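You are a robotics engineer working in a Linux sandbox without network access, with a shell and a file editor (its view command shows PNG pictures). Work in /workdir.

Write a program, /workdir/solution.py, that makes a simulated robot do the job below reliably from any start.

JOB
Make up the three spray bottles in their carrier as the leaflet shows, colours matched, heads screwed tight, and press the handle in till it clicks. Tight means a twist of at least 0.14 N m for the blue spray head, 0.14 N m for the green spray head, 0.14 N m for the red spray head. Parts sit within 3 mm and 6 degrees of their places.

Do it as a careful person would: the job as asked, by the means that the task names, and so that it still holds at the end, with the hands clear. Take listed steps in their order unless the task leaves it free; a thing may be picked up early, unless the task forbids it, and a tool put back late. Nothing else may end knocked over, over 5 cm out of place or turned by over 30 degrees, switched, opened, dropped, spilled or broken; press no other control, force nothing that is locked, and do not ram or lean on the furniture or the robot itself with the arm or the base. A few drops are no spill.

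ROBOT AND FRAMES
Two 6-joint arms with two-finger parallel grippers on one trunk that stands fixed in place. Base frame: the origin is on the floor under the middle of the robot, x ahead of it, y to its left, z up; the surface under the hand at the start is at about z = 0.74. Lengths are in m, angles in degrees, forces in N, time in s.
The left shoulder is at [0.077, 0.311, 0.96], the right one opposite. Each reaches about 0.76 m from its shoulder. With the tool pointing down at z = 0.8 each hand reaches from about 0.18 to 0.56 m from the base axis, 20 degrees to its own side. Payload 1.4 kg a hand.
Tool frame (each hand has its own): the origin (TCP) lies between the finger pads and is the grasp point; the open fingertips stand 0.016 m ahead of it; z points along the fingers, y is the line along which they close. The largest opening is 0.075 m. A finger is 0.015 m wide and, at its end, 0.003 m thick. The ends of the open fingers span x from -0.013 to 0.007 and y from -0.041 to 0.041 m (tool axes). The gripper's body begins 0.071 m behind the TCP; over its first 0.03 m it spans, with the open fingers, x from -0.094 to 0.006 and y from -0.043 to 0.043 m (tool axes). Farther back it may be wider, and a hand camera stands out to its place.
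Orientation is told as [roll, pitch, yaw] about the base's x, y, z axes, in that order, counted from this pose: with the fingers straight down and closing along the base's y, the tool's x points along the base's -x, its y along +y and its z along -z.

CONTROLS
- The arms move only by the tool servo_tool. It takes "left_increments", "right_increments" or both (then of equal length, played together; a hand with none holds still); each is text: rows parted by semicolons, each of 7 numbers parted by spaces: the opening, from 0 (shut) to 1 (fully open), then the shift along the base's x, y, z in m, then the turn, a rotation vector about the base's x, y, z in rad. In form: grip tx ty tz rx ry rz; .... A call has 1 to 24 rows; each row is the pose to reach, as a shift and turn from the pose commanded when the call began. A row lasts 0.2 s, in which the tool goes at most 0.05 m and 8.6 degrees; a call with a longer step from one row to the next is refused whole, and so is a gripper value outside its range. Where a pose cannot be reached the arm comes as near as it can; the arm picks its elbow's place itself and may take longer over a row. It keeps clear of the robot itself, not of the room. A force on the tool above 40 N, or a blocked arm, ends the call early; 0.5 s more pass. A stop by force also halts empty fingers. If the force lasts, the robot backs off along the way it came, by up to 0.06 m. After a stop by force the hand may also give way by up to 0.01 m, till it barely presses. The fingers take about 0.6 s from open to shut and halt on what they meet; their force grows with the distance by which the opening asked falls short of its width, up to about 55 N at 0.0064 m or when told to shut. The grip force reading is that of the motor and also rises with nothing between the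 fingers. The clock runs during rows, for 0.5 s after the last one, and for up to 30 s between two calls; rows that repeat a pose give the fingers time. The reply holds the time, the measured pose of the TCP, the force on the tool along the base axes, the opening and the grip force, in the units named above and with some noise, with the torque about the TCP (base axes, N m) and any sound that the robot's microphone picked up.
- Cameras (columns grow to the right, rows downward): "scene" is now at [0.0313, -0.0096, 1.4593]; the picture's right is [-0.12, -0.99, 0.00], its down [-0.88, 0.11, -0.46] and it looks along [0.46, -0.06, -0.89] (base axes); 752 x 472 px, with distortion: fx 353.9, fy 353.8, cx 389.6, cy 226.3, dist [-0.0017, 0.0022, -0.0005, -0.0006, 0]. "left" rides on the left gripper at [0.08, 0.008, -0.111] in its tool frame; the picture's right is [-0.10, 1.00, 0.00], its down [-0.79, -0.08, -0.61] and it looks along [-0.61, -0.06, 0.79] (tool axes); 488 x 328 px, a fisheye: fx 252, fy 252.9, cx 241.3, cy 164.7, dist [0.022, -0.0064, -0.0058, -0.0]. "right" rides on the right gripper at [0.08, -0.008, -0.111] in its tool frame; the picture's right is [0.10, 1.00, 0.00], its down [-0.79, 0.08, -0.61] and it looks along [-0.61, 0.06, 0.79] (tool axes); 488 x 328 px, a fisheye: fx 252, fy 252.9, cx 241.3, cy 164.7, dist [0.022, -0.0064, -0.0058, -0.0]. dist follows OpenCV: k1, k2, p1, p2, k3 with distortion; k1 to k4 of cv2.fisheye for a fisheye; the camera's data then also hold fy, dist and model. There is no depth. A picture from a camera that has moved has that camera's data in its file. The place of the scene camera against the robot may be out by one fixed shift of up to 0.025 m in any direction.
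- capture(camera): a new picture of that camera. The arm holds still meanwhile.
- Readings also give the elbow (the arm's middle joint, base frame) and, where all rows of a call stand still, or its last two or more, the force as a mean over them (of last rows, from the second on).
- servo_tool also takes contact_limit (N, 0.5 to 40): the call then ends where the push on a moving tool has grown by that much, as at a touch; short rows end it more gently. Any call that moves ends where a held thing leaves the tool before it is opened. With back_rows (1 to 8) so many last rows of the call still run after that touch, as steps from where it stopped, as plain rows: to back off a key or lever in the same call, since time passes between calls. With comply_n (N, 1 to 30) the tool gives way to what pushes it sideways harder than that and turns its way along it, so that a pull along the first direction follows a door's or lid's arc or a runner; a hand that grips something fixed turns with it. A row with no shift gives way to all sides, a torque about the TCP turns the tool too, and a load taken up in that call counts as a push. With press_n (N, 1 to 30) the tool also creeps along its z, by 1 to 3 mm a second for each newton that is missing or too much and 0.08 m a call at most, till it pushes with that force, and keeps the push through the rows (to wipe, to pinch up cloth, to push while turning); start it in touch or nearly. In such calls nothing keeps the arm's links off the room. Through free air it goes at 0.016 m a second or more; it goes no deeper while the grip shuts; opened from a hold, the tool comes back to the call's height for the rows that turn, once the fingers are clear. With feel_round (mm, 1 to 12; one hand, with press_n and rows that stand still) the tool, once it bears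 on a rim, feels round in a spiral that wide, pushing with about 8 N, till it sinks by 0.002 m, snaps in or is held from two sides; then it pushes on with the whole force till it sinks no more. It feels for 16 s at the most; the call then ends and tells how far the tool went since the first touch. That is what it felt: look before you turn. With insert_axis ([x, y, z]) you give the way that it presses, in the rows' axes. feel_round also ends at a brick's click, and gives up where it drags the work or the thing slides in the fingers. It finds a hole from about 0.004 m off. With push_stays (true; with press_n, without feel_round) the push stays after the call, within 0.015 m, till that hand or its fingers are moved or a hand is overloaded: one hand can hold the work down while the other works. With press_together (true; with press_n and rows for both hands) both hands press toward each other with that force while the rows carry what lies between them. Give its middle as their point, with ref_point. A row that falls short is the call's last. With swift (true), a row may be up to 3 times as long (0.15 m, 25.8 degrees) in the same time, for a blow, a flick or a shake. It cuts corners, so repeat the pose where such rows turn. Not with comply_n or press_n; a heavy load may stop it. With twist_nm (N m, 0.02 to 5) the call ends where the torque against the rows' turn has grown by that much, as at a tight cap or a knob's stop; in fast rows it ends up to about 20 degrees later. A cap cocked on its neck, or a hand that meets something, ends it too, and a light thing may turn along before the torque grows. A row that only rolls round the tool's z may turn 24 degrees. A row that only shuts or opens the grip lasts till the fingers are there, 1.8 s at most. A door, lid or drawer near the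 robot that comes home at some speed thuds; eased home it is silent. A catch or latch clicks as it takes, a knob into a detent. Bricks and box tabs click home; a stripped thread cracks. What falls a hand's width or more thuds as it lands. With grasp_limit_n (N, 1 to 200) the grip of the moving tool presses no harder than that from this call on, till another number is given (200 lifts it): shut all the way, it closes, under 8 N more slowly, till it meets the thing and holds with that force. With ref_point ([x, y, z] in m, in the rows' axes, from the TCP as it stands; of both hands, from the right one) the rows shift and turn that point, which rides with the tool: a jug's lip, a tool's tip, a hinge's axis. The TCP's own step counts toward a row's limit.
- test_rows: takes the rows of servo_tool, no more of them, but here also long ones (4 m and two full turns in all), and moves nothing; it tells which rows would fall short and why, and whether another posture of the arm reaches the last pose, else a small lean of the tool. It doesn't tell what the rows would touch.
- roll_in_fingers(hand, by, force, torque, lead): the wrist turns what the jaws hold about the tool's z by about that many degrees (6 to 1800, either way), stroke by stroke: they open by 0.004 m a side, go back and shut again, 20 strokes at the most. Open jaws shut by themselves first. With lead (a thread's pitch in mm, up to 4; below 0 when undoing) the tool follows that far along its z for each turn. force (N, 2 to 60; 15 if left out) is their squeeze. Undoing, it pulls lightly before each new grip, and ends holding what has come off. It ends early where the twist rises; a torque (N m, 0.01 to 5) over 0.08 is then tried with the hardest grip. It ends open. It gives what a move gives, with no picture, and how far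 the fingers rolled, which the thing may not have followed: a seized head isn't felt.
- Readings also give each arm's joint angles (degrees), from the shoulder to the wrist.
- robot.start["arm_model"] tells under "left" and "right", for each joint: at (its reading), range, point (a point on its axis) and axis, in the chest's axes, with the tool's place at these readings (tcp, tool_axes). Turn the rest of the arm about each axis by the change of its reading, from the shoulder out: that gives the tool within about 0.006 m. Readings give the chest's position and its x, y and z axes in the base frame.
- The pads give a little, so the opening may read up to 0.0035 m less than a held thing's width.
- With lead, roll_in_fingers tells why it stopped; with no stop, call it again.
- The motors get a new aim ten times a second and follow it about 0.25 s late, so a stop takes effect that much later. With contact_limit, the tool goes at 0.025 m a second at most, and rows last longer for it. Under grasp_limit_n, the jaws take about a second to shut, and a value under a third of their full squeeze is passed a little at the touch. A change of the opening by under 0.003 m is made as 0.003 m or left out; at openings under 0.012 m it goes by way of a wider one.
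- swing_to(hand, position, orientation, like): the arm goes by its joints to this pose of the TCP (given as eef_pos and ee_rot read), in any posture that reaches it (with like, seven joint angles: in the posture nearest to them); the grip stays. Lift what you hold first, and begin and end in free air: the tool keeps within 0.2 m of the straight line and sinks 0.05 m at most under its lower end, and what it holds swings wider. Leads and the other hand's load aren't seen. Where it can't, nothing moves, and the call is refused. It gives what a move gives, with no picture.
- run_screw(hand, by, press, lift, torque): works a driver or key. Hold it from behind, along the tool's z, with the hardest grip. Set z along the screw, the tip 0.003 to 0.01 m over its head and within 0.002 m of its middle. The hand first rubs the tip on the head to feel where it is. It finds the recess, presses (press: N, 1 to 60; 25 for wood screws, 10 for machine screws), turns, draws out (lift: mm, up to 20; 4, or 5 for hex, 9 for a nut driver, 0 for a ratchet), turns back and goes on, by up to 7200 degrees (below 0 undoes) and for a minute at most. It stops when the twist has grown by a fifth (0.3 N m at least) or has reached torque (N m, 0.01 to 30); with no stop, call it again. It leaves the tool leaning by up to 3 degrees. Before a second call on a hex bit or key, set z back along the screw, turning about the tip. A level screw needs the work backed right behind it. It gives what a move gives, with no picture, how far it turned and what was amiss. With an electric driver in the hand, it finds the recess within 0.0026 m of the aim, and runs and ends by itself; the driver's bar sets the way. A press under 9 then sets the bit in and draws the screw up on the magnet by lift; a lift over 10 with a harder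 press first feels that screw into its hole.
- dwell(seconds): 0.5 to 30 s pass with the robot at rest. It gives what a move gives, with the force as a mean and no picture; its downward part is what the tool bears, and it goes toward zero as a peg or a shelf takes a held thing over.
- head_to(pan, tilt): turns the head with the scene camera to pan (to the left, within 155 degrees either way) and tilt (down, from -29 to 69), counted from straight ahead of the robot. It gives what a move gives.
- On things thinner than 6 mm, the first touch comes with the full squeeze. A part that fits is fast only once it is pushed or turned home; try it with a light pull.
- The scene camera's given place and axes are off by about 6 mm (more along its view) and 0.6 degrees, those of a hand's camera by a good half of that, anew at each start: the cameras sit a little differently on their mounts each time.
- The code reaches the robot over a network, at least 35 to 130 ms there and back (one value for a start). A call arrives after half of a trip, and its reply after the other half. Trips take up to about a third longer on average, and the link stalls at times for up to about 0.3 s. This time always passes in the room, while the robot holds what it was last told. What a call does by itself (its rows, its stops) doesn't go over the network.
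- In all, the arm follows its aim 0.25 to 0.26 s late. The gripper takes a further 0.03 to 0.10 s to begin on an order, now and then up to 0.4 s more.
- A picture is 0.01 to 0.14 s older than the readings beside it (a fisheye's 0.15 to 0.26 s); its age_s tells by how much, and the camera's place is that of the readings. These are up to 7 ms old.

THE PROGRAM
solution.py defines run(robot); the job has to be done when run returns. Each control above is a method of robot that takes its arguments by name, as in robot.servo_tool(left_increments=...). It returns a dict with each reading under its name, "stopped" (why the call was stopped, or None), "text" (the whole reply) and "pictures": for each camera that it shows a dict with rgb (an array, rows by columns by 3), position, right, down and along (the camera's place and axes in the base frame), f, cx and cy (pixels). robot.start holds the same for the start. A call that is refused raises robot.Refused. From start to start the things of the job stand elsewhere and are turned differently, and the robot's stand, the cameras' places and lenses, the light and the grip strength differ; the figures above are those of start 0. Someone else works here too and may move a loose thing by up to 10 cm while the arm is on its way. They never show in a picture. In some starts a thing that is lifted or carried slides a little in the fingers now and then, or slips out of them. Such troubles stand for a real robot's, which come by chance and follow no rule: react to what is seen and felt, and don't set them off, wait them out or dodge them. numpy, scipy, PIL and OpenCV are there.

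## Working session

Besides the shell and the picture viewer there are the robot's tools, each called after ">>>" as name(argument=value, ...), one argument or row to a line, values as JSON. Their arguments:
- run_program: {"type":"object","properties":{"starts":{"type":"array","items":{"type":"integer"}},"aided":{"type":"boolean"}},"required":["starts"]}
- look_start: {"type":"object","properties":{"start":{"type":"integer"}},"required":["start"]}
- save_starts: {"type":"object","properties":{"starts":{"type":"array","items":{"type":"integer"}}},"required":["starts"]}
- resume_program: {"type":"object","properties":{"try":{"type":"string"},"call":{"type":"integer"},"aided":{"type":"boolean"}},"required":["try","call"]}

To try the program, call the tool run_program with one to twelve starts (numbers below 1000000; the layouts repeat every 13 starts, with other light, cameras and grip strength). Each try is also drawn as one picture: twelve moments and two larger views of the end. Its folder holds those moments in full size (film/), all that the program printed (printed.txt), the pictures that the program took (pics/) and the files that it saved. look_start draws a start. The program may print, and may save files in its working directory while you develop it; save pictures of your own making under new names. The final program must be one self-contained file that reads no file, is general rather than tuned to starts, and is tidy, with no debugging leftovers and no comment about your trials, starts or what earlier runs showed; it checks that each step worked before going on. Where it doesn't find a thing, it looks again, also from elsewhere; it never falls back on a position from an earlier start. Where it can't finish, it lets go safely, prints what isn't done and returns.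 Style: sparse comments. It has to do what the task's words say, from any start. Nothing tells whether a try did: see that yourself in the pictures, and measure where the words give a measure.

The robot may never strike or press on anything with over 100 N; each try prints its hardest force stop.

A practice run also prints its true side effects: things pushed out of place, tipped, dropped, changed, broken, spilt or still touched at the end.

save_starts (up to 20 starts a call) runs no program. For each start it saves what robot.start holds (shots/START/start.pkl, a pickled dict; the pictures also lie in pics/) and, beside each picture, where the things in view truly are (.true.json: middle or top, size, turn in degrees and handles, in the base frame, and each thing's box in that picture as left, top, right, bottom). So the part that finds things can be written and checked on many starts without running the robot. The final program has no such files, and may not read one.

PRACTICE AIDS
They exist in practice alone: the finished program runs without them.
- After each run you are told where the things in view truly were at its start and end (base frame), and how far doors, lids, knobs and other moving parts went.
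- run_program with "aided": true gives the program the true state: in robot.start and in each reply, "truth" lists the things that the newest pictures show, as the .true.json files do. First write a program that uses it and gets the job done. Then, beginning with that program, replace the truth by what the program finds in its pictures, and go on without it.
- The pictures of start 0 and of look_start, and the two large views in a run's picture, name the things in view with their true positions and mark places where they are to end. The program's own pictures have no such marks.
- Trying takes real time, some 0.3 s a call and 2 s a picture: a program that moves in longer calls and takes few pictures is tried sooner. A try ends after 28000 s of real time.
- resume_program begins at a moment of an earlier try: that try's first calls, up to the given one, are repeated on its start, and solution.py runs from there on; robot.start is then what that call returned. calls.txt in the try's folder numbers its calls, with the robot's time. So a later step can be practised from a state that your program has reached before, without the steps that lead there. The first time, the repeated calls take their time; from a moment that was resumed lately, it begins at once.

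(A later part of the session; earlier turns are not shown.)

```bash
cd /workdir; ls; ls runs | tail -5; ls runs/042* ; wc -l dev/src/*.py; cat dev/mk.sh dev/build.sh
```

```text
dev
pics
runs
shots
solution.py
start0
v
042_start46
042_start47
042_start48
042_start49
042_start50
runs/042_start39:
calls.txt
ck.pkl
film.png
fits.pkl
log.txt
printed.txt
solution.py

runs/042_start40:
calls.txt
ck.pkl
film.png
fits.pkl
log.txt
printed.txt
solution.py

runs/042_start41:
calls.txt
ck.pkl
film.png
fits.pkl
log.txt
printed.txt
solution.py

runs/042_start42:
calls.txt
ck.pkl
film.png
fits.pkl
log.txt
printed.txt
solution.py

runs/042_start43:
calls.txt
ck.pkl
film.png
fits.pkl
log.txt
printed.txt
solution.py

runs/042_start44:
calls.txt
ck.pkl
film.png
fits.pkl
log.txt
printed.txt
solution.py

runs/042_start45:
calls.txt
ck.pkl
film.png
fits.pkl
log.txt
printed.txt
solution.py

runs/042_start46:
calls.txt
ck.pkl
film.png
fits.pkl
log.txt
printed.txt
solution.py

runs/042_start47:
calls.txt
ck.pkl
film.png
fits.pkl
log.txt
printed.txt
solution.py

runs/042_start48:
calls.txt
ck.pkl
film.png
fits.pkl
log.txt
printed.txt
solution.py

runs/042_start49:
calls.txt
ck.pkl
film.png
fits.pkl
log.txt
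printed.txt
solution.py

runs/042_start50:
calls.txt
ck.pkl
film.png
fits.pkl
log.txt
printed.txt
solution.py
   118 dev/src/10_geometry.py
   166 dev/src/20_shapes.py
   180 dev/src/30_arms.py
   484 dev/src/40_vision.py
   160 dev/src/50_planning.py
   296 dev/src/55_grasps.py
   243 dev/src/60_cell.py
   256 dev/src/70_survey.py
   199 dev/src/80_handling.py
   381 dev/src/90_job.py
  2483 total
#!/bin/bash
cd /workdir && dev/build.sh && (cat dev/sol.py dev/wrap.py; echo "STOP = lambda job: ${1:-False}") > solution.py && python -c "import solution" && rm -rf __pycache__
#!/bin/bash
cd /workdir && cat dev/src/[0-9]*.py > dev/sol.py
```

```bash
cd /workdir/dev/src; cat 20_shapes.py 70_survey.py
```

```text
# ---------------------------------------------------------------- shapes of the things, in mm

RED, GREEN, BLUE, DARK, GREY, WHITE, BEIGE, UNKNOWN = range(8)
COLOURS = {RED: 'red', GREEN: 'green', BLUE: 'blue'}


def lathe(*profile, at=(0, 0), sides=24):
    """Corners of a round piece from (radius, height) pairs."""
    angle = np.arange(sides) * 2 * math.pi / sides
    ring = np.c_[np.cos(angle), np.sin(angle)] / (1 - (math.pi / sides) ** 2 / 6)
    return np.vstack([np.c_[ring * radius + at, np.full(sides, z)] for radius, z in profile])


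def slab(*profile):
    """Corners of a piece that is symmetric in y from (x, z, width) triples."""
    return np.array([(x, side * width / 2, z) for x, z, width in profile for side in (-1, 1)])


def loft(*sections):
    """Corners of a piece along x from (x, bottom, top, width, corner radius) sections."""
    angles = np.array([11, 45, 79]) * DEG
    return np.array([(x, side * (width / 2 - radius + radius * math.cos(a)), z + up * radius * (math.sin(a) - 1))
                     for x, bottom, top, width, radius in sections
                     for side, (z, up), a in product((-1, 1), ((bottom, -1), (top, 1)), angles)])


def box(xs, ys, zs):
    return grid(xs, ys, zs).T


class Shape:
    """A union of shaded convex pieces: its planes serve collisions and rays, its edges serve vision."""

    def __init__(self, *pieces, step=3.0):
        planes, edges, self.starts = [], [], []
        for shade, corners in pieces:
            corners = np.asarray(corners, float) * MM
            hull = ConvexHull(corners)
            bounds = np.r_[np.c_[np.eye(3), -corners.max(0)], np.c_[-np.eye(3), corners.min(0)]]
            self.starts.append(sum(map(len, planes)))
            planes.append(np.unique(np.r_[hull.equations, bounds].round(6) + 0.0, axis=0))
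            normals = hull.equations[:, :3]
            for face, k in product(range(len(normals)), range(3)):
                other = hull.neighbors[face, k]
                a, b = corners[np.delete(hull.simplices[face], k)]
                if other > face and normals[face] @ normals[other] < 1 - 1e-7:
                    count = max(1, round(norm(b - a) / MM / step))
                    rest = np.r_[(b - a) / count, normals[face], normals[other], shade]
                    edges += [np.r_[a + (b - a) * (i + .5) / count, rest] for i in range(count)]
        self.planes = np.vstack(planes).astype(np.float32)
        self.shades = np.array([shade for shade, _ in pieces])
        self.points, self.along, self.face_a, self.face_b, shades = np.hsplit(np.array(edges), [3, 6, 9, 12])
        self.edge_shades = shades[:, 0].astype(int)
        vertices = np.vstack([corners for _, corners in pieces]) * MM
        self.corners = box(*zip(vertices.min(0), vertices.max(0)))
        self.centre = self.corners.mean(0)
        self.radius = norm(vertices - self.centre).max()
        self.skin = self.points[np.unique(np.floor(self.points / .009), axis=0, return_index=True)[1]]

    def distance(self, points):
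        """A lower bound of the signed distance."""
        heights = self.planes[:, :3] @ points.T.astype(np.float32) + self.planes[:, 3:]
        return np.maximum.reduceat(heights, self.starts).min(0)

    def cast(self, eye, rays):
        """For each ray, the multiple of it at which it meets the shape, and the shade there."""
        slope = self.planes[:, :3] @ rays.T.astype(np.float32)
        slope[slope == 0] = 1e-12
        cross = -(self.planes[:, :3] @ eye.astype(np.float32) + self.planes[:, 3])[:, None] / slope
        enter = np.maximum.reduceat(np.where(slope < 0, cross, -np.inf), self.starts)
        leave = np.minimum.reduceat(np.where(slope > 0, cross, np.inf), self.starts)
        enter[(enter > leave) | (leave < 0)] = np.inf
        return enter.min(0), self.shades[enter.argmin(0)]


def tube_pieces(z=0):
    return [(WHITE, lathe((3, z), (3, z + 112), sides=12)), (DARK, lathe((4.8, z + 112), (8.6, z + 117), (9.3, z + 122))),
            (DARK, lathe((12, z + 122), (12, z + 124.4))), (DARK, lathe((6.2, z + 124.4), (6.2, z + 137)))]


def bottle_shape(colour, with_tube=False):
    top = tube_pieces(11)[2:] if with_tube else [(GREY, lathe((10, 132.7), (10, 132.75)))]
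    return Shape((WHITE, lathe((25.4, 0), (25.9, 13.4))), (colour, lathe((26, 13.4), (26, 89.2))),
                 (WHITE, lathe((25.9, 89.2), (25.9, 93.5), (21.6, 104.8))), (WHITE, lathe((13, 104.8), (13, 132.7))), *top)


def ring_shape(colour):
    outer, inner = (lathe((radius, 0), (radius, 11)).reshape(2, 24, 3) for radius in (19.9, 14.7))
    sectors = (np.hstack([outer[:, [i - 2, i - 1, i]], inner[:, [i - 2, i]]]).reshape(-1, 3) for i in range(0, 24, 2))
    return Shape(*((colour, corners) for corners in sectors))


def head_shape(colour):
    """The nozzle points along x; the origin is the middle of the collar's rim."""
    waist = (12, 32.4)
    return Shape((colour, lathe((17.2, 0), (17.2, 16.6), waist)),
                 (colour, np.r_[lathe(waist), slab((-20.9, 47.1, 18.6), (20.6, 47.4, 15.9), (-5, 47, 24.8))]),
                 (colour, loft((-30.8, 52, 65.7, 18.4, 4.1), (-19.6, 45.3, 66.8, 23.5, 4.7), (-3.4, 41.5, 67, 24.6, 9),
                               (40.7, 47.4, 66.4, 17.7, 5.5))),
                 (WHITE, loft((40.7, 47.6, 65.1, 16.8, 3.5), (51.4, 47.6, 65.1, 16.8, 3.5))),
                 (WHITE, slab((20.9, 47, 11.5), (33.4, 47, 11.5), (28.8, 22, 11.5), (35.9, 22, 11.5))),
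                 (WHITE, slab((28.8, 22, 11.5), (35.9, 22, 11.5), (40.3, 2, 11.5), (43.3, 4, 11.5))))


OTHER_FACE = shift(z=.011) @ rx(180)
TUBE = Shape(*tube_pieces())
HANDLE = Shape((DARK, lathe((7.1, 0), (7.1, 205))),
               (DARK, lathe((9.3, -41.5), (10.8, -39.5), (10.8, 39.5), (9.3, 41.5))[:, ::-1] + [0, 0, 210]))
WELLS = {RED: rz(-30) @ shift(.058, 0, .005), GREEN: rz(-150) @ shift(.058, 0, .005), BLUE: rz(90) @ shift(.058, 0, .005)}
CARRIER = Shape((GREY, lathe((97, 0), (97, 38), (95, 39.9), sides=48)), (DARK, lathe((7.2, 39.9), (7.2, 40))),
                *((colour, lathe((34.6, 39.9), (34.6, 40), at=well[:2, 3] / MM, sides=48)) for colour, well in WELLS.items()))

# The bench's frame lies on the middle of its board; x points to the leaflet.
BOARD_TOP = .749
FIXTURES = {
    'board': [(BEIGE, box((-260, 260), (-390, 390), (-9, 0)))],
    'tube stand': [(WHITE, box((-25, 25), (165, 340), (0, 45)))],
    'handle stand': [(WHITE, box((-49, 41), (-265, -175), (0, 30)))],
    'rack': [(WHITE, box((-185, -115), (-365, -145), (0, 8)))]
    + [(WHITE, lathe((10.5, 8), (10.5, 20), at=(-150, y), sides=12)) for y in (-330, -255, -180)],
    'leaflet': [(UNKNOWN, slab((68, 0, 420), (165, 266, 420), (175, 266, 420), (200, 0, 420)) + [0, 30, 0])]}
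FEEDER = Shape((DARK, box((-39, 69), (-60, 60), (-9, 66))), (WHITE, box((-66, 25), (-38, 38), (66, 67))), step=6)
BENCH = Shape(*(piece for pieces in FIXTURES.values() for piece in pieces), step=6)
SURROUNDINGS = {
    'table': box((-1000, 1000), (-1500, 1500), (-200, -9)),
    'wall': box((350, 900), (-1500, 1500), (-9, 900)),
    'left clutter': box((-250, 200), (620, 1500), (-9, 60)),
    'right clutter': box((-250, 200), (-1500, -620), (-9, 60)),
    'left leaflet': slab((60, 0, 800), (160, 300, 800), (300, 300, 800), (300, 0, 800)) + [0, 1080, 0],
    'right leaflet': slab((60, 0, 800), (160, 300, 800), (300, 300, 800), (300, 0, 800)) - [0, 1080, 0]}
FLOORS = ('board', 'table')
TUBE_PLACES = [shift(0, y, .005) for y in (.19, .25, .31)]
FEEDER_PLACE = shift(.04, .5)
HANDLE_PLACE = shift(-.005, -.22, .005) @ rz(90)
TRUNK = Shape((UNKNOWN, lathe((50, 700), (50, 1380), sides=8)), (UNKNOWN, box((-200, 175), (-400, 400), (700, 903))), step=500)


class Thing:
    def __init__(self, name, kind, shape, colour=None, pose=None):
        self.name, self.kind, self.shape, self.colour, self.pose = name, kind, shape, colour, pose
        self.seat, self.riders = None, []
        self.rested, self.lost = [], []  # the poses from which it was taken, and those at which it was lost
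        self.refuted = np.zeros((0, 3))  # places at which a close look did not bear it out
        self.turned, self.stalls, self.tight = 0, 0, False

    @property
    def centre(self):
        return apply(self.pose, self.shape.centre)[0]

    @property
    def load(self):
        """All that rides on it."""
        return [thing for rider in self.riders for thing in (rider, *rider.load)]

    def lose(self):
        if self.seat:
            self.seat.riders.remove(self)
        self.lost.append(self.pose)
        self.pose = self.seat = None

    def move(self, pose):
        for rider in self.riders:
            rider.move(pose @ inv(self.pose) @ rider.pose)
        self.pose = pose


# ---------------------------------------------------------------- finding things

def marks(thing, count=10):
    """Some points spread over a thing."""
    skin = thing.shape.skin
    return apply(thing.pose, skin[np.linspace(0, len(skin) - 1, count).astype(int)] * .8 + thing.shape.centre * .2)


class Survey(Cell):
    """Finds the bench, the carrier and the parts, and keeps track of them."""

    def __init__(self, robot):
        super().__init__(robot)
        self.overview, self.carrier_moved = None, False
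        self.carrier = Thing('carrier', 'carrier', CARRIER)
        self.bottles, self.heads, self.rings = (
            {colour: Thing(f'{word} {kind}', kind, build(colour), colour) for colour, word in COLOURS.items()}
            for kind, build in (('bottle', bottle_shape), ('head', head_shape), ('ring', ring_shape)))
        self.tubes = [Thing(f'dip tube {i + 1}', 'tube', TUBE, DARK) for i in range(3)]
        self.handle = Thing('handle', 'handle', HANDLE, DARK)
        self.feeder = Thing('label feeder', 'fixture', FEEDER)
        self.coloured = [*self.bottles.values(), *self.heads.values(), *self.rings.values()]
        self.fixtures = [Thing(name, 'fixture', Shape(*pieces, step=6)) for name, pieces in FIXTURES.items()]
        self.fixtures += [Thing(name, 'fixture', Shape((UNKNOWN, corners), step=500)) for name, corners in SURROUNDINGS.items()]
        self.parts = [*self.coloured, *self.tubes, self.handle]
        self.things += [self.carrier, *self.parts, self.feeder, *self.fixtures]

    def on_bench(self, place):
        depth, across, _ = apply(inv(self.bench), place)[0]
        return -.36 < depth < .27 and -.62 < across < .6 and (depth < .075 or abs(across - .03) > .2)

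    def first_look(self):
        for arm in self.arms:
            stop = self.follow(arm, np.array([arm.q, np.r_[arm.q[0], PARK[1:4], arm.q[4:]], PARK]), rest=0)
            if stop:
                raise Trouble(f'the {arm.side} arm could not draw back: {stop}')
        for pan, tilt in (HEAD_AIM, (0, 48), (-15, 56), (15, 56), (0, 64)):
            self.call('head_to', pan=pan, tilt=tilt)
            self.call('dwell', seconds=.5)
            self.scene_error = np.eye(4)
            view = self.snap()
            guess = detect_carrier(self.carrier, view, [])
            if guess and guess.score > .6:
                level = shift(*guess.pose[:3, 3]) @ rz(bearing(guess.pose[:3, 0]))
                pose = fit([Guess(self.carrier, level, spread(30, (.01, .01, 5)))], [view], [], .01)[0].pose
                self.scene_error = shift(z=BOARD_TOP - pose[2, 3])
                self.carrier.pose, view.pose = self.scene_error @ pose, self.scene_error @ view.pose
                if self.find_bench(view):
                    return view
        raise Trouble('the carrier and its bench were not found')

    def find_bench(self, view):
        guess = detect_bench(view, self.carrier)
        self.set_bench(guess.pose)
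        self.feeder.pose = self.bench @ FEEDER_PLACE
        feeder = fit([Guess(self.feeder, self.feeder.pose, spread((40, 40, 1), (.1, .1, 3)))], [view], self.known(), .08)[0]
        if feeder.score > .45:
            self.note(feeder)
        return guess.score > .5

    def set_bench(self, pose):
        self.bench = shift(*pose[:2, 3], BOARD_TOP) @ rz(bearing(pose[:3, 0]))
        for fixture in self.fixtures:
            fixture.pose = self.bench
        for thing, place in zip(self.tubes + [self.handle], TUBE_PLACES + [HANDLE_PLACE]):
            thing.pose = self.bench @ place

    def refine_bench(self, views):
        guess = Guess(Thing('bench', 'fixture', BENCH), self.bench, spread((8, 8, 1), (.1, .1, 1.5)))
        fit([guess], views, self.known(*self.fixtures), 0, (12, 9, 6, 4, 3, 2))
        if guess.borne_out:
            self.set_bench(guess.pose)

    def calibrate_arms(self):
        """Learns how far the readings of each arm are off, from views of the carrier. Returns the views if they agree."""
        sightings, middle = [], self.carrier.pose[:3, 3] + [0, 0, .04]
        for arm in self.arms:
            q = viewpoints(arm, middle, (.22, .28, .36))
            q = q[self.gap_at(arm, q, FULL_OPENING, cap=.06) > .055]
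            for goal in telling_views(arm, q, self.carrier.pose, 14):
                self.go(arm, goal, margins=(.05, .035))
                view = self.snap(arm)
                guess = detect_carrier(self.carrier, view, self.known())
                if guess and guess.score > .6:
                    sightings.append((arm, arm.readings + arm.play, view, guess))
            self.go(arm, PARK, rest=0, margins=(.05, .035))
        misses, self.carrier.pose = calibrate(sightings, self.carrier.pose)
        for arm, readings, view, _ in sightings:
            view.pose = arm.tool(readings + arm.sag(readings) + arm.errors[:6]) @ arm.mount
        agreed = [sum(miss < 6 for miss, seen in zip(misses, sightings) if seen[0] is arm) for arm in self.arms]
        return [view for _, _, view, _ in sightings] if min(agreed) >= 10 else []

    def align_scene(self):
        view = self.snap()
        guess = detect_carrier(self.carrier, view, [])
        if not guess or guess.score < .6:
            return False
        frame = self.carrier.pose @ shift(z=.04)
        level = shift(*guess.pose[:3, 3]) @ rz(bearing(guess.pose[:3, 0]))
        pose = fit([Guess(self.carrier, level, spread(30, (.01, .01, 5)))], [view], [], .01)[0].pose
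        change = self.carrier.pose @ inv(pose)
        if norm(apply(change, frame[:3, 3])[0] - frame[:3, 3]) > .03:
            return False
        self.scene_error, view.pose = change @ self.scene_error, change @ view.pose
        self.find_bench(view)
        self.scan(view)
        return True

    def outline(self, thing, view):
        return Outline(view, thing.shape, thing.pose, [(t.shape, t.pose) for t in self.known(thing)])

    def scan(self, view):
        """Follows the loose coloured parts in a view of the whole bench, and seeks those that are missing."""
        self.overview, loose = view, [t for t in self.coloured if t.seat is None and not self.holder(t)]
        for thing in loose:
            if thing.pose is not None:
                outline = self.outline(thing, view)
                if outline.share > .5 and outline.match(.006)[0] < .35:
                    thing.lose()
        for thing in loose:
            if thing.pose is None:
                guesses = filter(self.plausible, detect(thing, view, self.known(), self.on_bench))
                thing.pose = next((g.pose for g in guesses if (norm(thing.refuted - g.pose[:3, 3]) > .02).all()), None)

    def plausible(self, guess):
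        solid = [t for t in self.resting(guess.thing, self.carrier, *self.carrier.load) if t.name not in (*FLOORS, 'rack')
                 and 'stand' not in t.name]
        return (guess.score > (.58 if guess.thing.kind == 'tube' else .45) and guess.support > 15
                and clearance(moved(guess.pose, skin_balls(guess.thing)), solid) > -.009)

    def prepare(self):
        for _ in range(3):
            self.scan(self.first_look())
            views = self.calibrate_arms()
            if views and self.align_scene():
                return self.refine_bench(views[::2])
            for thing in self.things[1:]:
                thing.pose = None
        raise Trouble('the arms could not be calibrated')

    def refresh(self):
        """Draws the arms back and follows up on whatever has been moved."""
        self.park(*self.arms)
        view = self.snap()
        self.check_carrier(view)
        self.scan(view)
        if self.carrier_moved:
            self.measure_carrier()

    def check_carrier(self, view):
        outline = self.outline(self.carrier, view)
        if outline.share > .1 and outline.match(.008)[0] < .55 * outline.trust:
            self.track_carrier(view)

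    def track_carrier(self, view):
        carrier, found = self.carrier, []
        middle = carrier.centre
        for yaw in range(-60, 61, 10):
            pose = carrier.pose @ rz(yaw)
            riders = [(t.shape, pose @ inv(carrier.pose) @ t.pose) for t in carrier.load]
            score, offset = Outline(view, CARRIER, pose, riders).match(.12)
            found.append((score, shift(*(on_level(view, view.pixels(middle[None])[0] + offset, middle[2]) - middle)) @ pose))
        old, guesses = carrier.pose, []
        for _, pose in sorted(found, key=lambda item: -item[0])[:4]:
            carrier.move(pose)
            guesses += fit([Guess(carrier, pose, spread((20, 20, 1), (.1, .1, 8)))], [view], self.known(), .012, (7, 5, 4, 3, 2, 2))
        best = max(guesses, key=lambda guess: guess.score)
        carrier.move(best.pose if best.score > .45 else old)
        self.carrier_moved |= norm(twist_of(inv(old) @ carrier.pose) / spread(8, 8)) > 1

    def measure_carrier(self):
        guess = Guess(self.carrier, self.carrier.pose, spread((10, 10, 2), (.3, .3, 8)))
        fit([guess], self.close_views(self.carrier), self.known(), .012, (9, 7, 5, 4, 3, 2, 2))
        if not guess.borne_out:
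            raise Trouble('the carrier is not where it was')
        self.note(guess)
        self.carrier_moved = False

    def views_of(self, points, skipped, nearest):
        arm, views = min(self.arms, key=lambda arm: norm(points.mean(0) - arm.base) + bool(arm.held)), []
        self.park(self.other(arm))
        for _ in range(2):
            views += filter(None, [self.look(arm, points, views, skipped, nearest=nearest)])
        return views

    def close_views(self, thing, *also):
        """Two views of a thing, and of what else is to show with it."""
        points = np.vstack([marks(thing), *(marks(other, 5) for other in also)])
        views = self.views_of(points, [thing, *also], 1.6 * thing.shape.radius)
        if not views:
            raise Trouble(f'the {thing.name} cannot be seen')
        return views

    def resting_guess(self, thing, pose):
        sigma = RESTS[thing.kind][1] if thing.kind in RESTS else spread((20, 20, 6), (5, 5, 8))
        return Guess(thing, pose, sigma, shift(*apply(pose, thing.shape.centre)[0]))

    def sight(self, thing, views, place, *poses):
        """The best guess at a loose part near a place in close views, if there is a good one."""
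        def near(spot):
            return norm((spot - place)[:2]) < .15 and self.on_bench(spot)

        def best_of_these(guesses):
            return max(filter(self.plausible, guesses), key=lambda guess: guess.score, default=None)

        known, rod = self.known(), thing.kind in RODS
        poses += () if rod else tuple(guess.pose for guess in detect(thing, views[0], known, near))
        best = best_of_these(fit([self.resting_guess(thing, pose)], views, known, .015, (7, 5, 4, 3, 2, 2))[0] for pose in poses)
        if (not best or best.score < .6 + .1 * rod) and len(views) == 2:
            every = [*views, self.overview] if rod else views
            rough = detect_rod(thing, every, known, place) if rod else detect_leaning(thing, views, known, near)
            rival = best_of_these(polish(thing, rough, every, known)[:3])
            if rival and (rival.evidence > 4.5 if rod else rival.score > .58) and (not best or rival.score > best.score + .08):
                best = rival
        return right_way_round(best, views, known) if best and thing.kind == 'bottle' and lean(best.pose) > 30 else best

    def search(self, thing, hints):
        """Looks for a part with the hands' cameras: where it was lost, where something like it shows, and all over the bench."""
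        last = apply(thing.lost[0], thing.shape.centre)[0] if thing.lost else self.carrier.centre
        view, below = self.overview, np.r_[last[:2], BOARD_TOP + .03]
        if thing.kind in RODS:
            spots = [apply(pose, thing.shape.centre)[0] for pose in detect_rod(thing, [view], self.known(), below)[:1]]
        else:
            spots = [on_level(view, pixel, below[2]) for pixel, _ in patches(thing, view, self.known(), self.on_bench)]
        spread_out = apply(self.bench, box((-.15, .05), (-.42, -.2, 0, .2, .42), (.02,)))
        tried = []
        for group in ([below], spots, spread_out):
            for place in sorted(group, key=lambda spot: norm(spot - last)):
                if all(norm(place - earlier) > .05 for earlier in tried):
                    tried.append(place)
                    views = self.views_of(place + box((-.07, .07), (-.07, .07), (0,)), [], .18 + thing.shape.radius / 2)
                    guess = views and self.sight(thing, views, place, *hints)
                    if guess:
                        return self.note(guess)
        raise NoWay(f'the {thing.name} was not found')

    def locate(self, thing, *hints):
        """Measures a resting part and its neighbours in two close views, which it returns. Hints are poses it may have."""
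        if thing.pose is None:
            self.search(thing, [*hints, *thing.rested[-1:]])
        views = self.close_views(thing)
        guess = self.sight(thing, views, thing.centre, thing.pose)
        if not guess:
            thing.refuted = np.vstack([thing.refuted, thing.pose[:3, 3]])
            thing.lose()
            raise Trouble(f'the {thing.name} is not where it was')
        self.note(guess)
        thing.lost, thing.refuted = [], thing.refuted[:0]
        for other in self.resting(thing):
            if other in (*self.parts, self.feeder) and other.seat is None and norm(other.centre - thing.centre) < .2:
                guess = fit([self.resting_guess(other, other.pose)], views, self.known(), .012)[0]
                if guess.score > .55 and guess.support > 60:
                    self.note(guess)
        return views
```

```bash
cd /workdir/dev/src; cat 60_cell.py 80_handling.py
```

```text
# ---------------------------------------------------------------- moving and looking

PARK = np.array([-50, -20, 108, 68, 90, -20.])
HEAD_AIM = (0, 56)
PEN = np.array([[-.21, -.38, 0], [.03, .38, .28]])  # the space over the board for carrying, in the bench's frame
STRAIN_LEFT = np.array([.7, 1, .7, 0, .6, .4])  # the share of a joint's load that a stop leaves in its command


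def row_sizes(poses):
    """Each step between tool poses as a share of the longest step that a row may take."""
    turned = ((poses[1:, :3, :3] * poses[:-1, :3, :3]).sum((1, 2)) - 1) / 2
    return np.maximum(norm(np.diff(poses[:, :3, 3], axis=0)) / .05, np.arccos(np.clip(turned, -1, 1)) / (8.6 * DEG))


class Cell:
    """The robot and what it knows of the things round it."""

    def __init__(self, robot):
        self.robot = robot
        self.arms = [Arm(side, robot.start) for side in ('left', 'right')]
        self.things = [Thing('trunk', 'fixture', TRUNK, pose=np.eye(4))]
        self.scene_error, self.bench = np.eye(4), None
        self.heard = ''

    def other(self, arm):
        return self.arms[arm is self.arms[0]]

    def known(self, *skipped):
        return [t for t in self.things if t.pose is not None and t not in skipped]

    def holder(self, thing):
        return next((arm for arm in self.arms if arm.held is thing), None)

    def note(self, guess):
        guess.thing.move(guess.pose)
        arm = self.holder(guess.thing)
        if arm:
            arm.hold = inv(arm.pose) @ guess.pose

    def resting(self, *skipped):
        return self.known(*skipped, *(arm.held for arm in self.arms))

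    def call(self, name, **options):
        try:
            reply = getattr(self.robot, name)(**options)
        except self.robot.Refused as refusal:
            raise Trouble(f'{name} was refused: {refusal}')
        self.heard += str(reply.get('heard', ''))
        for arm in self.arms if 't' in reply else ():
            arm.update(reply)
            if arm.held:
                arm.held.pose = arm.pose @ arm.hold
        return reply

    def send(self, arm, aims, **options):
        """Plays joint aims (as readings), one a row. Returns why the arm stopped short, if it did."""
        aims = [arm.solve(arm.command, arm.base), *aims]
        if not np.isfinite(aims).all():
            raise Trouble(f'the {arm.side} hand cannot reach that far')
        sizes = row_sizes(arm.links(np.array(aims), arm.base)[5])
        aims = np.vstack([np.linspace(a, b, 2 + int(size * 1.03))[1:] for a, b, size in zip(aims, aims[1:], sizes)])
        poses = arm.links(aims, arm.base)[5]
        while len(poses):
            count = 24 if len(poses) <= 24 and row_sizes(poses).sum() < 19 else min(18, len(poses) - 6)
            part, poses = poses[:count], poses[count:]
            turns = Rotation.from_matrix(part[:, :3, :3] @ arm.command[:3, :3].T).as_rotvec()
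            rows = np.c_[np.full(len(part), min(1, arm.jaws / FULL_OPENING)), part[:, :3, 3] - arm.command[:3, 3], turns]
            text = '; '.join(' '.join(f'{value:.5f}' for value in row) for row in rows)
            reply = self.call('servo_tool', **{arm.side + '_increments': text}, **options)
            arm.command = part[-1]
            stop = reply['stopped'] or next((key for key in reply if 'out of reach' in key), None)
            if stop:
                arm.command = read_pose(reply, arm.side)
                return stop
        return None

    def follow(self, arm, path, pace=1.0, rest=2, push=None, **options):
        """Runs along a path of joint values, leading each joint by its friction and by the give under a push.

        push is a downward force (N) and the point of the tool that bears it."""
        path = np.vstack([np.linspace(a, b, 2 + int(travel(a, b) / 2))[:-1] for a, b in zip(path, path[1:])] + [path[-1]])
        effort = np.maximum(row_sizes(arm.tool(path)) / .87, abs(np.diff(path, axis=0)).max(1) / 12)
        effort = np.r_[0, np.cumsum(effort + 1e-9)] / pace
        speeds = np.ones(1)
        while speeds.sum() < effort[-1]:
            rank = np.arange(len(speeds) + 1)
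            speeds = np.minimum(1, np.minimum(.5 * (rank + 1), .3 * (len(rank) - rank)))
        marks = np.cumsum(speeds) / speeds.sum() * effort[-1]
        steps = np.array([np.interp(marks, effort, column) for column in path.T]).T
        aims, last = [], path[0]
        for q in steps:
            moving = abs(q - last) > .04
            way = np.where(moving, np.sign(q - last), arm.way)
            arm.lag, arm.way, last = arm.lag + LEAD * (way - arm.way), way, np.where(moving, q, last)
            give = arm.levers(q, push[1])[:, 2] * push[0] * (1 / STIFFNESS + SAG) if push else 0
            aims.append(arm.readings_for(q) + arm.lag - give)
        stop = self.send(arm, aims + aims[-1:] * rest, **options)
        if stop:
            arm.lag, arm.way = np.zeros(6), np.zeros(6)
            if push:
                strain = arm.levers(arm.q, np.zeros(3)) @ np.r_[arm.force, arm.torque] / STIFFNESS * STRAIN_LEFT
                arm.command = arm.links(arm.readings - strain, arm.base)[5]
            return stop
        for q in path:
            arm.play = np.where(abs(q - path[-1]) > .5, np.sign(q - path[-1]) * PLAY, arm.play)
        if rest and not push:
            arm.lag = np.clip(aims[-1] - arm.readings - arm.play, -1.2, 1.2)
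        return None

    def gap_at(self, arm, q, opening, cap=.03):
        other = self.other(arm)
        balls, others = arm.balls(q, opening), other.balls(other.q, other.opening)
        if arm.held:
            balls = np.concatenate([balls, moved(arm.tool(q) @ arm.hold, skin_balls(arm.held))], -2)
        gap = clearance(balls, self.known(arm.held), cap)
        near = (cdist(balls[:, ::5, :3].reshape(-1, 3), others[::4, :3]).reshape(len(q), -1) < .16).any(1)
        gap[near] = np.minimum(gap[near], separation(padded(balls[near]), padded(others)))
        return np.min([gap, *((travel(q, bad) - 4) * MM for bad in arm.refused[-3:])], 0)

    def route(self, arm, goal, width, margins=(.018, .007)):
        """A free way to these joint values; where it can, it keeps a held part low and over the board."""
        def gap_at(q):
            gap = self.gap_at(arm, q, width, margin + .002)
            if penned:
                places = (inv(self.bench) @ arm.tool(np.vstack([arm.q, goal, q])) @ arm.hold @ shift(*arm.held.shape.centre))[:, :3, 3]
                low, high = np.minimum(PEN[0], places[:2].min(0) - .015), np.maximum(PEN[1], places[:2].max(0) + .03)
                gap[((places < low) | (places > high))[2:].any(1)] = -1
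            return gap

        for margin, penned in [(margins[0], True)] * bool(arm.held) + [(margin, False) for margin in (*margins, margins[-1])]:
            path = find_route(arm, goal, gap_at, margin)
            if path is not None:
                return path
        return None

    def run_route(self, arm, path, opening, rest):
        if not arm.held:
            arm.jaws = opening
        arm.anchor()
        stop = self.follow(arm, path, .8 if arm.held else 1, rest)
        if stop:
            dense = np.vstack([np.linspace(a, b, 2 + int(travel(a, b))) for a, b in zip(path, path[1:])])
            arm.refused.append(dense[min(np.argmin(travel(dense, arm.q)) + 10, len(dense) - 1)])
            raise (OutOfBounds if 'out of reach' in stop else Trouble)(f'the {arm.side} arm stopped on its way: {stop}')

    def go(self, arm, goal, opening=FULL_OPENING, rest=4, **options):
        """Moves through free air to these joint values."""
        path = self.route(arm, goal, arm.opening if arm.held else max(opening, arm.opening), **options)
        if path is None:
            raise Trouble(f'the {arm.side} arm has no free way')
        self.run_route(arm, path, opening, rest)

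    def slide(self, arm, goal, pace=.3, **options):
        """Moves the tool in a straight line. Returns why it stopped short, if it did."""
        start = arm.pose
        change = twist_of(inv(start) @ goal)
        count = 2 + int(norm(change[:3]) / .01 + norm(change[3:]) / .06)
        path = arm.solve(np.array([start @ pose_of(change * part) for part in np.linspace(0, 1, count)]))
        if (arm.freedom(path[1:]) < min(-1.5, arm.freedom(path[0]))).any() or abs(np.diff(path, axis=0)).max() > 30:
            raise Trouble(f'the {arm.side} hand cannot reach that far')
        return self.follow(arm, path, pace, **options)

    def settle(self, arm, goal, point=None, tolerance=.0005):
        """Brings the tool to a pose, and with care a point (base frame) that is to ride with it."""
        point = goal[:3, 3] if point is None else point
        local = apply(inv(goal), point)
        for attempt in range(5):
            miss = point - apply(arm.pose, local)[0]
            if attempt > 1 and norm(miss) > .007:
                raise Trouble(f'the {arm.side} arm is held up')
            turned = norm(twist_of(inv(arm.pose) @ goal)[3:]) / DEG
            if norm(miss * [1, 1, .4]) < tolerance and turned < .9:
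                break
            stop = self.slide(arm, goal if turned > .7 else shift(*miss) @ arm.pose)
            if stop:
                raise Trouble(f'the {arm.side} hand met something: {stop}')

    def withdraw(self, arm, tool):
        """Draws the hand back from a pose, along the straight way that leaves it most room."""
        ways = grid((.05, .035, .02, 0), (0, .02, .045), (0, -.03, .03), (0, -15, 15))
        back, up, aside, pitch = ways[:, :, None] * np.linspace(.15, 1, 9)
        paths = arm.solve(shift(z=up) @ tool @ shift(aside, 0, -back) @ ry(pitch))
        good = (arm.freedom(paths) > min(1, arm.freedom(arm.q))).all(1) & (abs(paths - arm.q) < 45).all((1, 2))
        if good.any():
            gaps = self.gap_at(arm, paths[good].reshape(-1, 6), arm.opening, .02).reshape(-1, 9)
            detour = norm((ways.T - [.05, 0, 0, 0]) * [1, 1, 1, .002])[good]
            best = np.argmax(np.minimum(gaps.min(1), .005) * 4 + gaps.mean(1) + gaps[:, -1] - .06 * detour)
            arm.anchor()
            self.follow(arm, np.vstack([arm.q, paths[good][best]]), .4, 3)

    def set_jaws(self, arm, opening, force=None):
        arm.jaws = opening
        options = {} if force is None else {'grasp_limit_n': force}
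        self.send(arm, [arm.solve(arm.command, arm.base)] * (4 if force else 2), **options)

    def park(self, *arms):
        """Takes arms out of the way; one that holds a part waits over its own end of the board if it can."""
        for arm in arms:
            goal = PARK
            if arm.held:
                depth, across, tilt = grid((-.15, -.08), np.array([.2, .26, .32]) * np.sign(arm.base[1]), (0, 30))
                places = apply(self.bench, np.c_[depth, across, depth * 0 + .24])
                q = arm.solve(shift(*places.T) @ rz(bearing(places - arm.base)) @ ry(-tilt) @ DOWN)
                q = q[arm.freedom(q) > 8]
                goal = [PARK, *q[self.gap_at(arm, q, arm.opening) > .025]][-1] if len(q) else PARK
            if travel(arm.q, goal) > 8:
                self.go(arm, goal, arm.jaws, rest=0)

    def snap(self, arm=None):
        """A view from a hand's camera, or from the scene camera."""
        name = arm.side if arm else 'scene'
        picture = self.call('capture', camera=name)['pictures'][name]
        balls = np.vstack([each.balls(each.q, each.opening) for each in self.arms])
        if arm:
            return View(picture, arm.pose @ arm.mount, HAND_VIEW_NOISE, balls)
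        return View(picture, self.scene_error @ picture_pose(picture), SCENE_VIEW_NOISE, balls)

    def look(self, arm, points, seen=(), skipped=(), avoid=(), nearest=0):
        """The view of these points that adds most to the views seen; the arm keeps clear of the balls to avoid."""
        middle, other = points.mean(0), self.other(arm)
        q = viewpoints(arm, middle, [far for far in (.17, .22, .29, .38, .5) if far >= nearest])
        eyes = (arm.tool(q) @ arm.mount)[:, :3, 3]
        scene, balls = [(t.shape, t.pose) for t in self.known(*skipped)], other.balls(other.q, other.opening)
        share = np.mean([in_sight(point, eyes, scene, balls) for point in points], 0)
        known = 3 * np.eye(3) + sum(told(view.pose[:3, 3] - middle) for view in seen)
        cost = travel(q, arm.q) / 300 - np.log(np.linalg.det(known + told(eyes - middle) * share[:, None, None] ** 2))
        cost[share <= .3 * share.max(initial=0)] = np.inf
        width, failures = arm.opening if arm.held else FULL_OPENING, 0
        for some in np.array_split(cheapest(cost, 400), 20):
            some = some[self.gap_at(arm, q[some], width) > .022] if len(some) else some
            for goal in q[some]:
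                if all(separation(arm.balls(goal, width), keep) > .025 for keep in avoid) and failures < 4:
                    path = self.route(arm, goal, width)
                    failures += path is None
                    if path is not None:
                        try:
                            self.run_route(arm, path, FULL_OPENING, 4)
                            return self.snap(arm)
                        except OutOfBounds:
                            failures += 1
        return None


# ---------------------------------------------------------------- taking and placing

GRIP_FORCES = {'bottle': 25, 'ring': 18, 'tube': 20, 'head': 40, 'handle': 45}
# For each kind: its seated height in the frame of what takes it; and over that, the heights at which it
# hovers, may first touch and is let go.
SEATS = {'bottle': (0, .052, .035, .0005), 'ring': (.105, .04, .028, .007), 'tube': (.011, .135, .122, .0015),
         'head': (.123, .037, .0125, -.001), 'handle': (.011, .045, .029, .004)}
PECKS = [(0, 0), *((radius * math.cos(a * DEG), radius * math.sin(a * DEG))
                   for radius, angles in ((1, (0, 120, 240, 60, 180, 300)), (1.8, (30, 150, 270, 90, 210, 330))) for a in angles)]


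def seat_pose(thing, seat):
    return seat.pose @ (WELLS[thing.colour] if thing.kind == 'bottle' else shift(z=SEATS[thing.kind][0]))


def turned_like(place, pose):
    """The pose at a place, with the turn about z and the side up that another pose has."""
    local = inv(place) @ pose
    return place @ rz(bearing(local[:3, 0])) @ (np.eye(4) if local[2, 2] > 0 else OTHER_FACE)


class Handling(Survey):
    """Takes parts, passes them on and sets them in their places."""

    def __init__(self, robot):
        super().__init__(robot)
        self.failed = []

    def grudges(self, thing, arm):
        """Extra cost of the grasps that are like those that have failed on a part where it is."""
        poses = GRASPS[thing.kind].poses
        return sum(2.0 * (norm(poses[:, :3, 2] - grip[:3, 2]) < .3) for was, place, by, grip in self.failed
                   if was is thing and by is arm and (self.holder(thing) or norm(place - thing.centre) < .015))

    def held_guess(self, arm, pitch=0):
        tool = arm.pose
        return Guess(arm.held, tool @ ry(pitch) @ arm.hold, spread((3, .6, 3), (3, 7, 3)), tool)

    def seat_guess(self, seat):
        sigma = spread((6, 6, 2), (.3, .3, 3)) if seat is self.carrier else spread((4, 4, 2), (1.5, 1.5, .5))
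        return Guess(seat, seat.pose, sigma)

    def measure_hold(self, arm, views, seat=None):
        """Finds how a part sits in the fingers, and with it where its seat is."""
        best = None
        for pitch in (0, -18, 18, -40, 40):
            guesses = [self.held_guess(arm, pitch)] + ([self.seat_guess(seat)] if seat else [])
            fit(guesses, views, self.known(), .006 if best is None else .015, (7, 5, 4, 3, 2, 2, 2))
            if best is None or guesses[0].score > best[0].score + .03:
                best = guesses
            if best[0].score > .65:
                break
        for guess in best:
            if not guess.borne_out:
                raise Trouble(f'the {guess.thing.name} is not seen where it should be')
        for guess in best:
            self.note(guess)

    def confirm(self, arm, thing, views):
        """Looks once more at a part that the hand is about to take."""
        sigma = spread((2.5, 2.5, 1.2), (.5, .5, 6)) if thing.seat else spread(2.5, 1.5)
        view = self.snap(arm)
        outline = self.outline(thing, view)
        if outline.share > .3 and outline.match(.007)[0] < .3 * outline.trust:
            raise Trouble(f'the {thing.name} has moved')
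        for earlier in views:
            earlier.noise = OTHER_VIEW_NOISE
        guess = fit([Guess(thing, thing.pose, sigma, shift(*thing.centre))], [view, *views], self.known(), .005)[0]
        self.note(guess)

    def close_in(self, arm, thing, index, views=(), force=None, upright=False):
        """Brings a hand round a part and shuts it."""
        grasps = GRASPS[thing.kind]

        def grip():
            return (turned_like(shift(*thing.pose[:3, 3]), thing.pose) if upright else thing.pose) @ grasps.poses[index]

        self.failed.append((thing, thing.centre, arm, grasps.poses[index]))
        self.go(arm, arm.solve(grip() @ APPROACH[-1]), grasps.opening[index])
        self.confirm(arm, thing, views)
        self.settle(arm, grip() @ APPROACH[-1], tolerance=.003)
        touched = self.slide(arm, grip(), contact_limit=9)
        held_up = norm((arm.pose - grip())[:3, 3]) > (.004 if touched else .008)
        if not held_up:
            if not touched:
                self.settle(arm, grip(), tolerance=.001)
            self.set_jaws(arm, 0, force or GRIP_FORCES[thing.kind])
        if held_up or not -.005 < arm.opening - grasps.width[index] < .004:
            self.let_go(arm, grasps.opening[index])
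            raise Trouble(f'the {arm.side} hand did not get hold of the {thing.name}')
        self.failed.pop()
        giver = self.holder(thing)
        if giver:
            giver.held = None
        arm.held, arm.grasp, arm.mishaps = thing, index, 0
        arm.hold = shift(y=-(inv(arm.pose) @ grip())[1, 3]) @ inv(arm.pose) @ grip() @ inv(grasps.closed[index])

    def let_go(self, arm, opening=None):
        opening, tool = opening or GRASPS[arm.held.kind].opening[arm.grasp], arm.pose
        arm.held = None
        self.set_jaws(arm, opening)
        self.withdraw(arm, tool)

    def pick(self, arm, thing, index, views):
        self.park(self.other(arm))
        self.close_in(arm, thing, index, views)
        thing.rested.append(thing.pose)
        stop = self.slide(arm, shift(z=LIFTS[thing.kind]) @ arm.pose, rest=4)
        if stop:
            raise Trouble(f'the {thing.name} could not be lifted: {stop}')
        self.measure_hold(arm, [self.snap(arm)])

    def observe(self, arm, points, count, skipped, avoid=()):
        """Views of a held part from its own hand and from the other one."""
        views = []
        for _ in range(count):
            views += filter(None, [self.look(self.other(arm), points, views, skipped, avoid)])
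        for view in views:
            view.noise = OTHER_VIEW_NOISE
        return [self.snap(arm), *views]

    def hand_over(self, giver, tool, index):
        thing, taker, width = giver.held, self.other(giver), giver.opening
        self.park(taker)
        self.go(giver, giver.solve(tool))
        views = self.observe(giver, marks(thing), 1, [thing])
        self.measure_hold(giver, views)
        self.close_in(taker, thing, index, views)
        self.let_go(giver, min(width + .014, FULL_OPENING))
        self.park(giver)
        self.measure_hold(taker, [self.snap(taker)])

    def put_down(self, arm, path):
        self.park(self.other(arm))
        self.go(arm, arm.solve(path[0] @ inv(arm.hold)))
        with suppress(Trouble):
            self.measure_hold(arm, [self.snap(arm)])
        self.slide(arm, shift(z=.008) @ path[-1] @ inv(arm.hold), contact_limit=10)
        self.slide(arm, shift(z=-.002) @ path[-1] @ inv(arm.hold), contact_limit=4)
        self.let_go(arm)

    def insert(self, arm, seat, path):
        """Lines a held part up over its seat and lowers it in."""
        thing = arm.held
        _, hover, touch, last = SEATS[thing.kind]

        def at(height, aside=(0, 0)):
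            return turned_like(seat_pose(thing, seat) @ shift(*aside, height), path[-1])

        def height():
            return (inv(at(0)) @ thing.pose)[2, 3] * np.sign(path[-1][2, 2])

        def bring(pose, tolerance):
            self.settle(arm, pose @ inv(arm.hold), pose[:3, 3], tolerance)

        self.park(self.other(arm))
        self.go(arm, arm.solve(path[0] @ inv(arm.hold)))
        bring(at(hover), .002)
        self.heard = ''
        tools = arm.solve(at(last) @ inv(arm.hold) @ APPROACH[[0, 2]])
        avoid = [arm.balls(q, arm.opening + .015) for q in tools if np.isfinite(q).all()]
        points = apply(at(0), box((-.008, .008), (-.008, .008), (touch + .003, hover + .006)))
        for _ in range(3):
            self.measure_hold(arm, self.observe(arm, points, 2, [thing, *seat.riders * (seat.kind == 'bottle')], avoid), seat)
            miss = twist_of(inv(at(hover)) @ thing.pose)
            if norm(miss[:2]) < .006 and norm(miss[3:5]) < 4 * DEG:
                break
            bring(at(hover), .001)
        for peck in PECKS[:13 if thing.kind == 'handle' or arm.mishaps else 4]:
            aside = np.array(peck) * (.0008 if thing.kind == 'handle' else .0015)
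            bring(at(touch + .004, aside), .0005)
            self.slide(arm, at(touch - .007, aside) @ inv(arm.hold), .15, contact_limit=6)
            if height() < touch - .0035:
                self.slide(arm, at(last) @ inv(arm.hold), .3, contact_limit=7)
                if height() < last + .005:
                    return
            self.slide(arm, at(touch + .006, aside) @ inv(arm.hold))
        bring(at(hover), .002)
        raise Trouble(f'the {thing.name} does not go in')

    def check_seated(self, thing, seat, views):
        """Whether a part that was let go sits in its place; if so it rides with its seat from now on."""
        place = turned_like(seat_pose(thing, seat), thing.pose)
        trials = [fit([Guess(thing, pose, spread(4, (5, 5, 5 if thing.kind in ('head', 'handle') else .5))), self.seat_guess(seat)],
                      views, self.known(), .004) for pose in (place, thing.pose)]
        guess, under = max(trials, key=lambda trial: trial[0].score)
        if not guess.borne_out:
            return False
        if under.borne_out:
            self.note(under)
        self.note(guess)
        miss = twist_of(inv(turned_like(seat_pose(thing, seat), thing.pose)) @ thing.pose)
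        if norm(miss[:2]) > .005 or not -.009 < miss[2] < .004 or norm(miss[3:5]) > 7 * DEG:
            return False
        thing.seat = seat
        seat.riders.append(thing)
        return True
```

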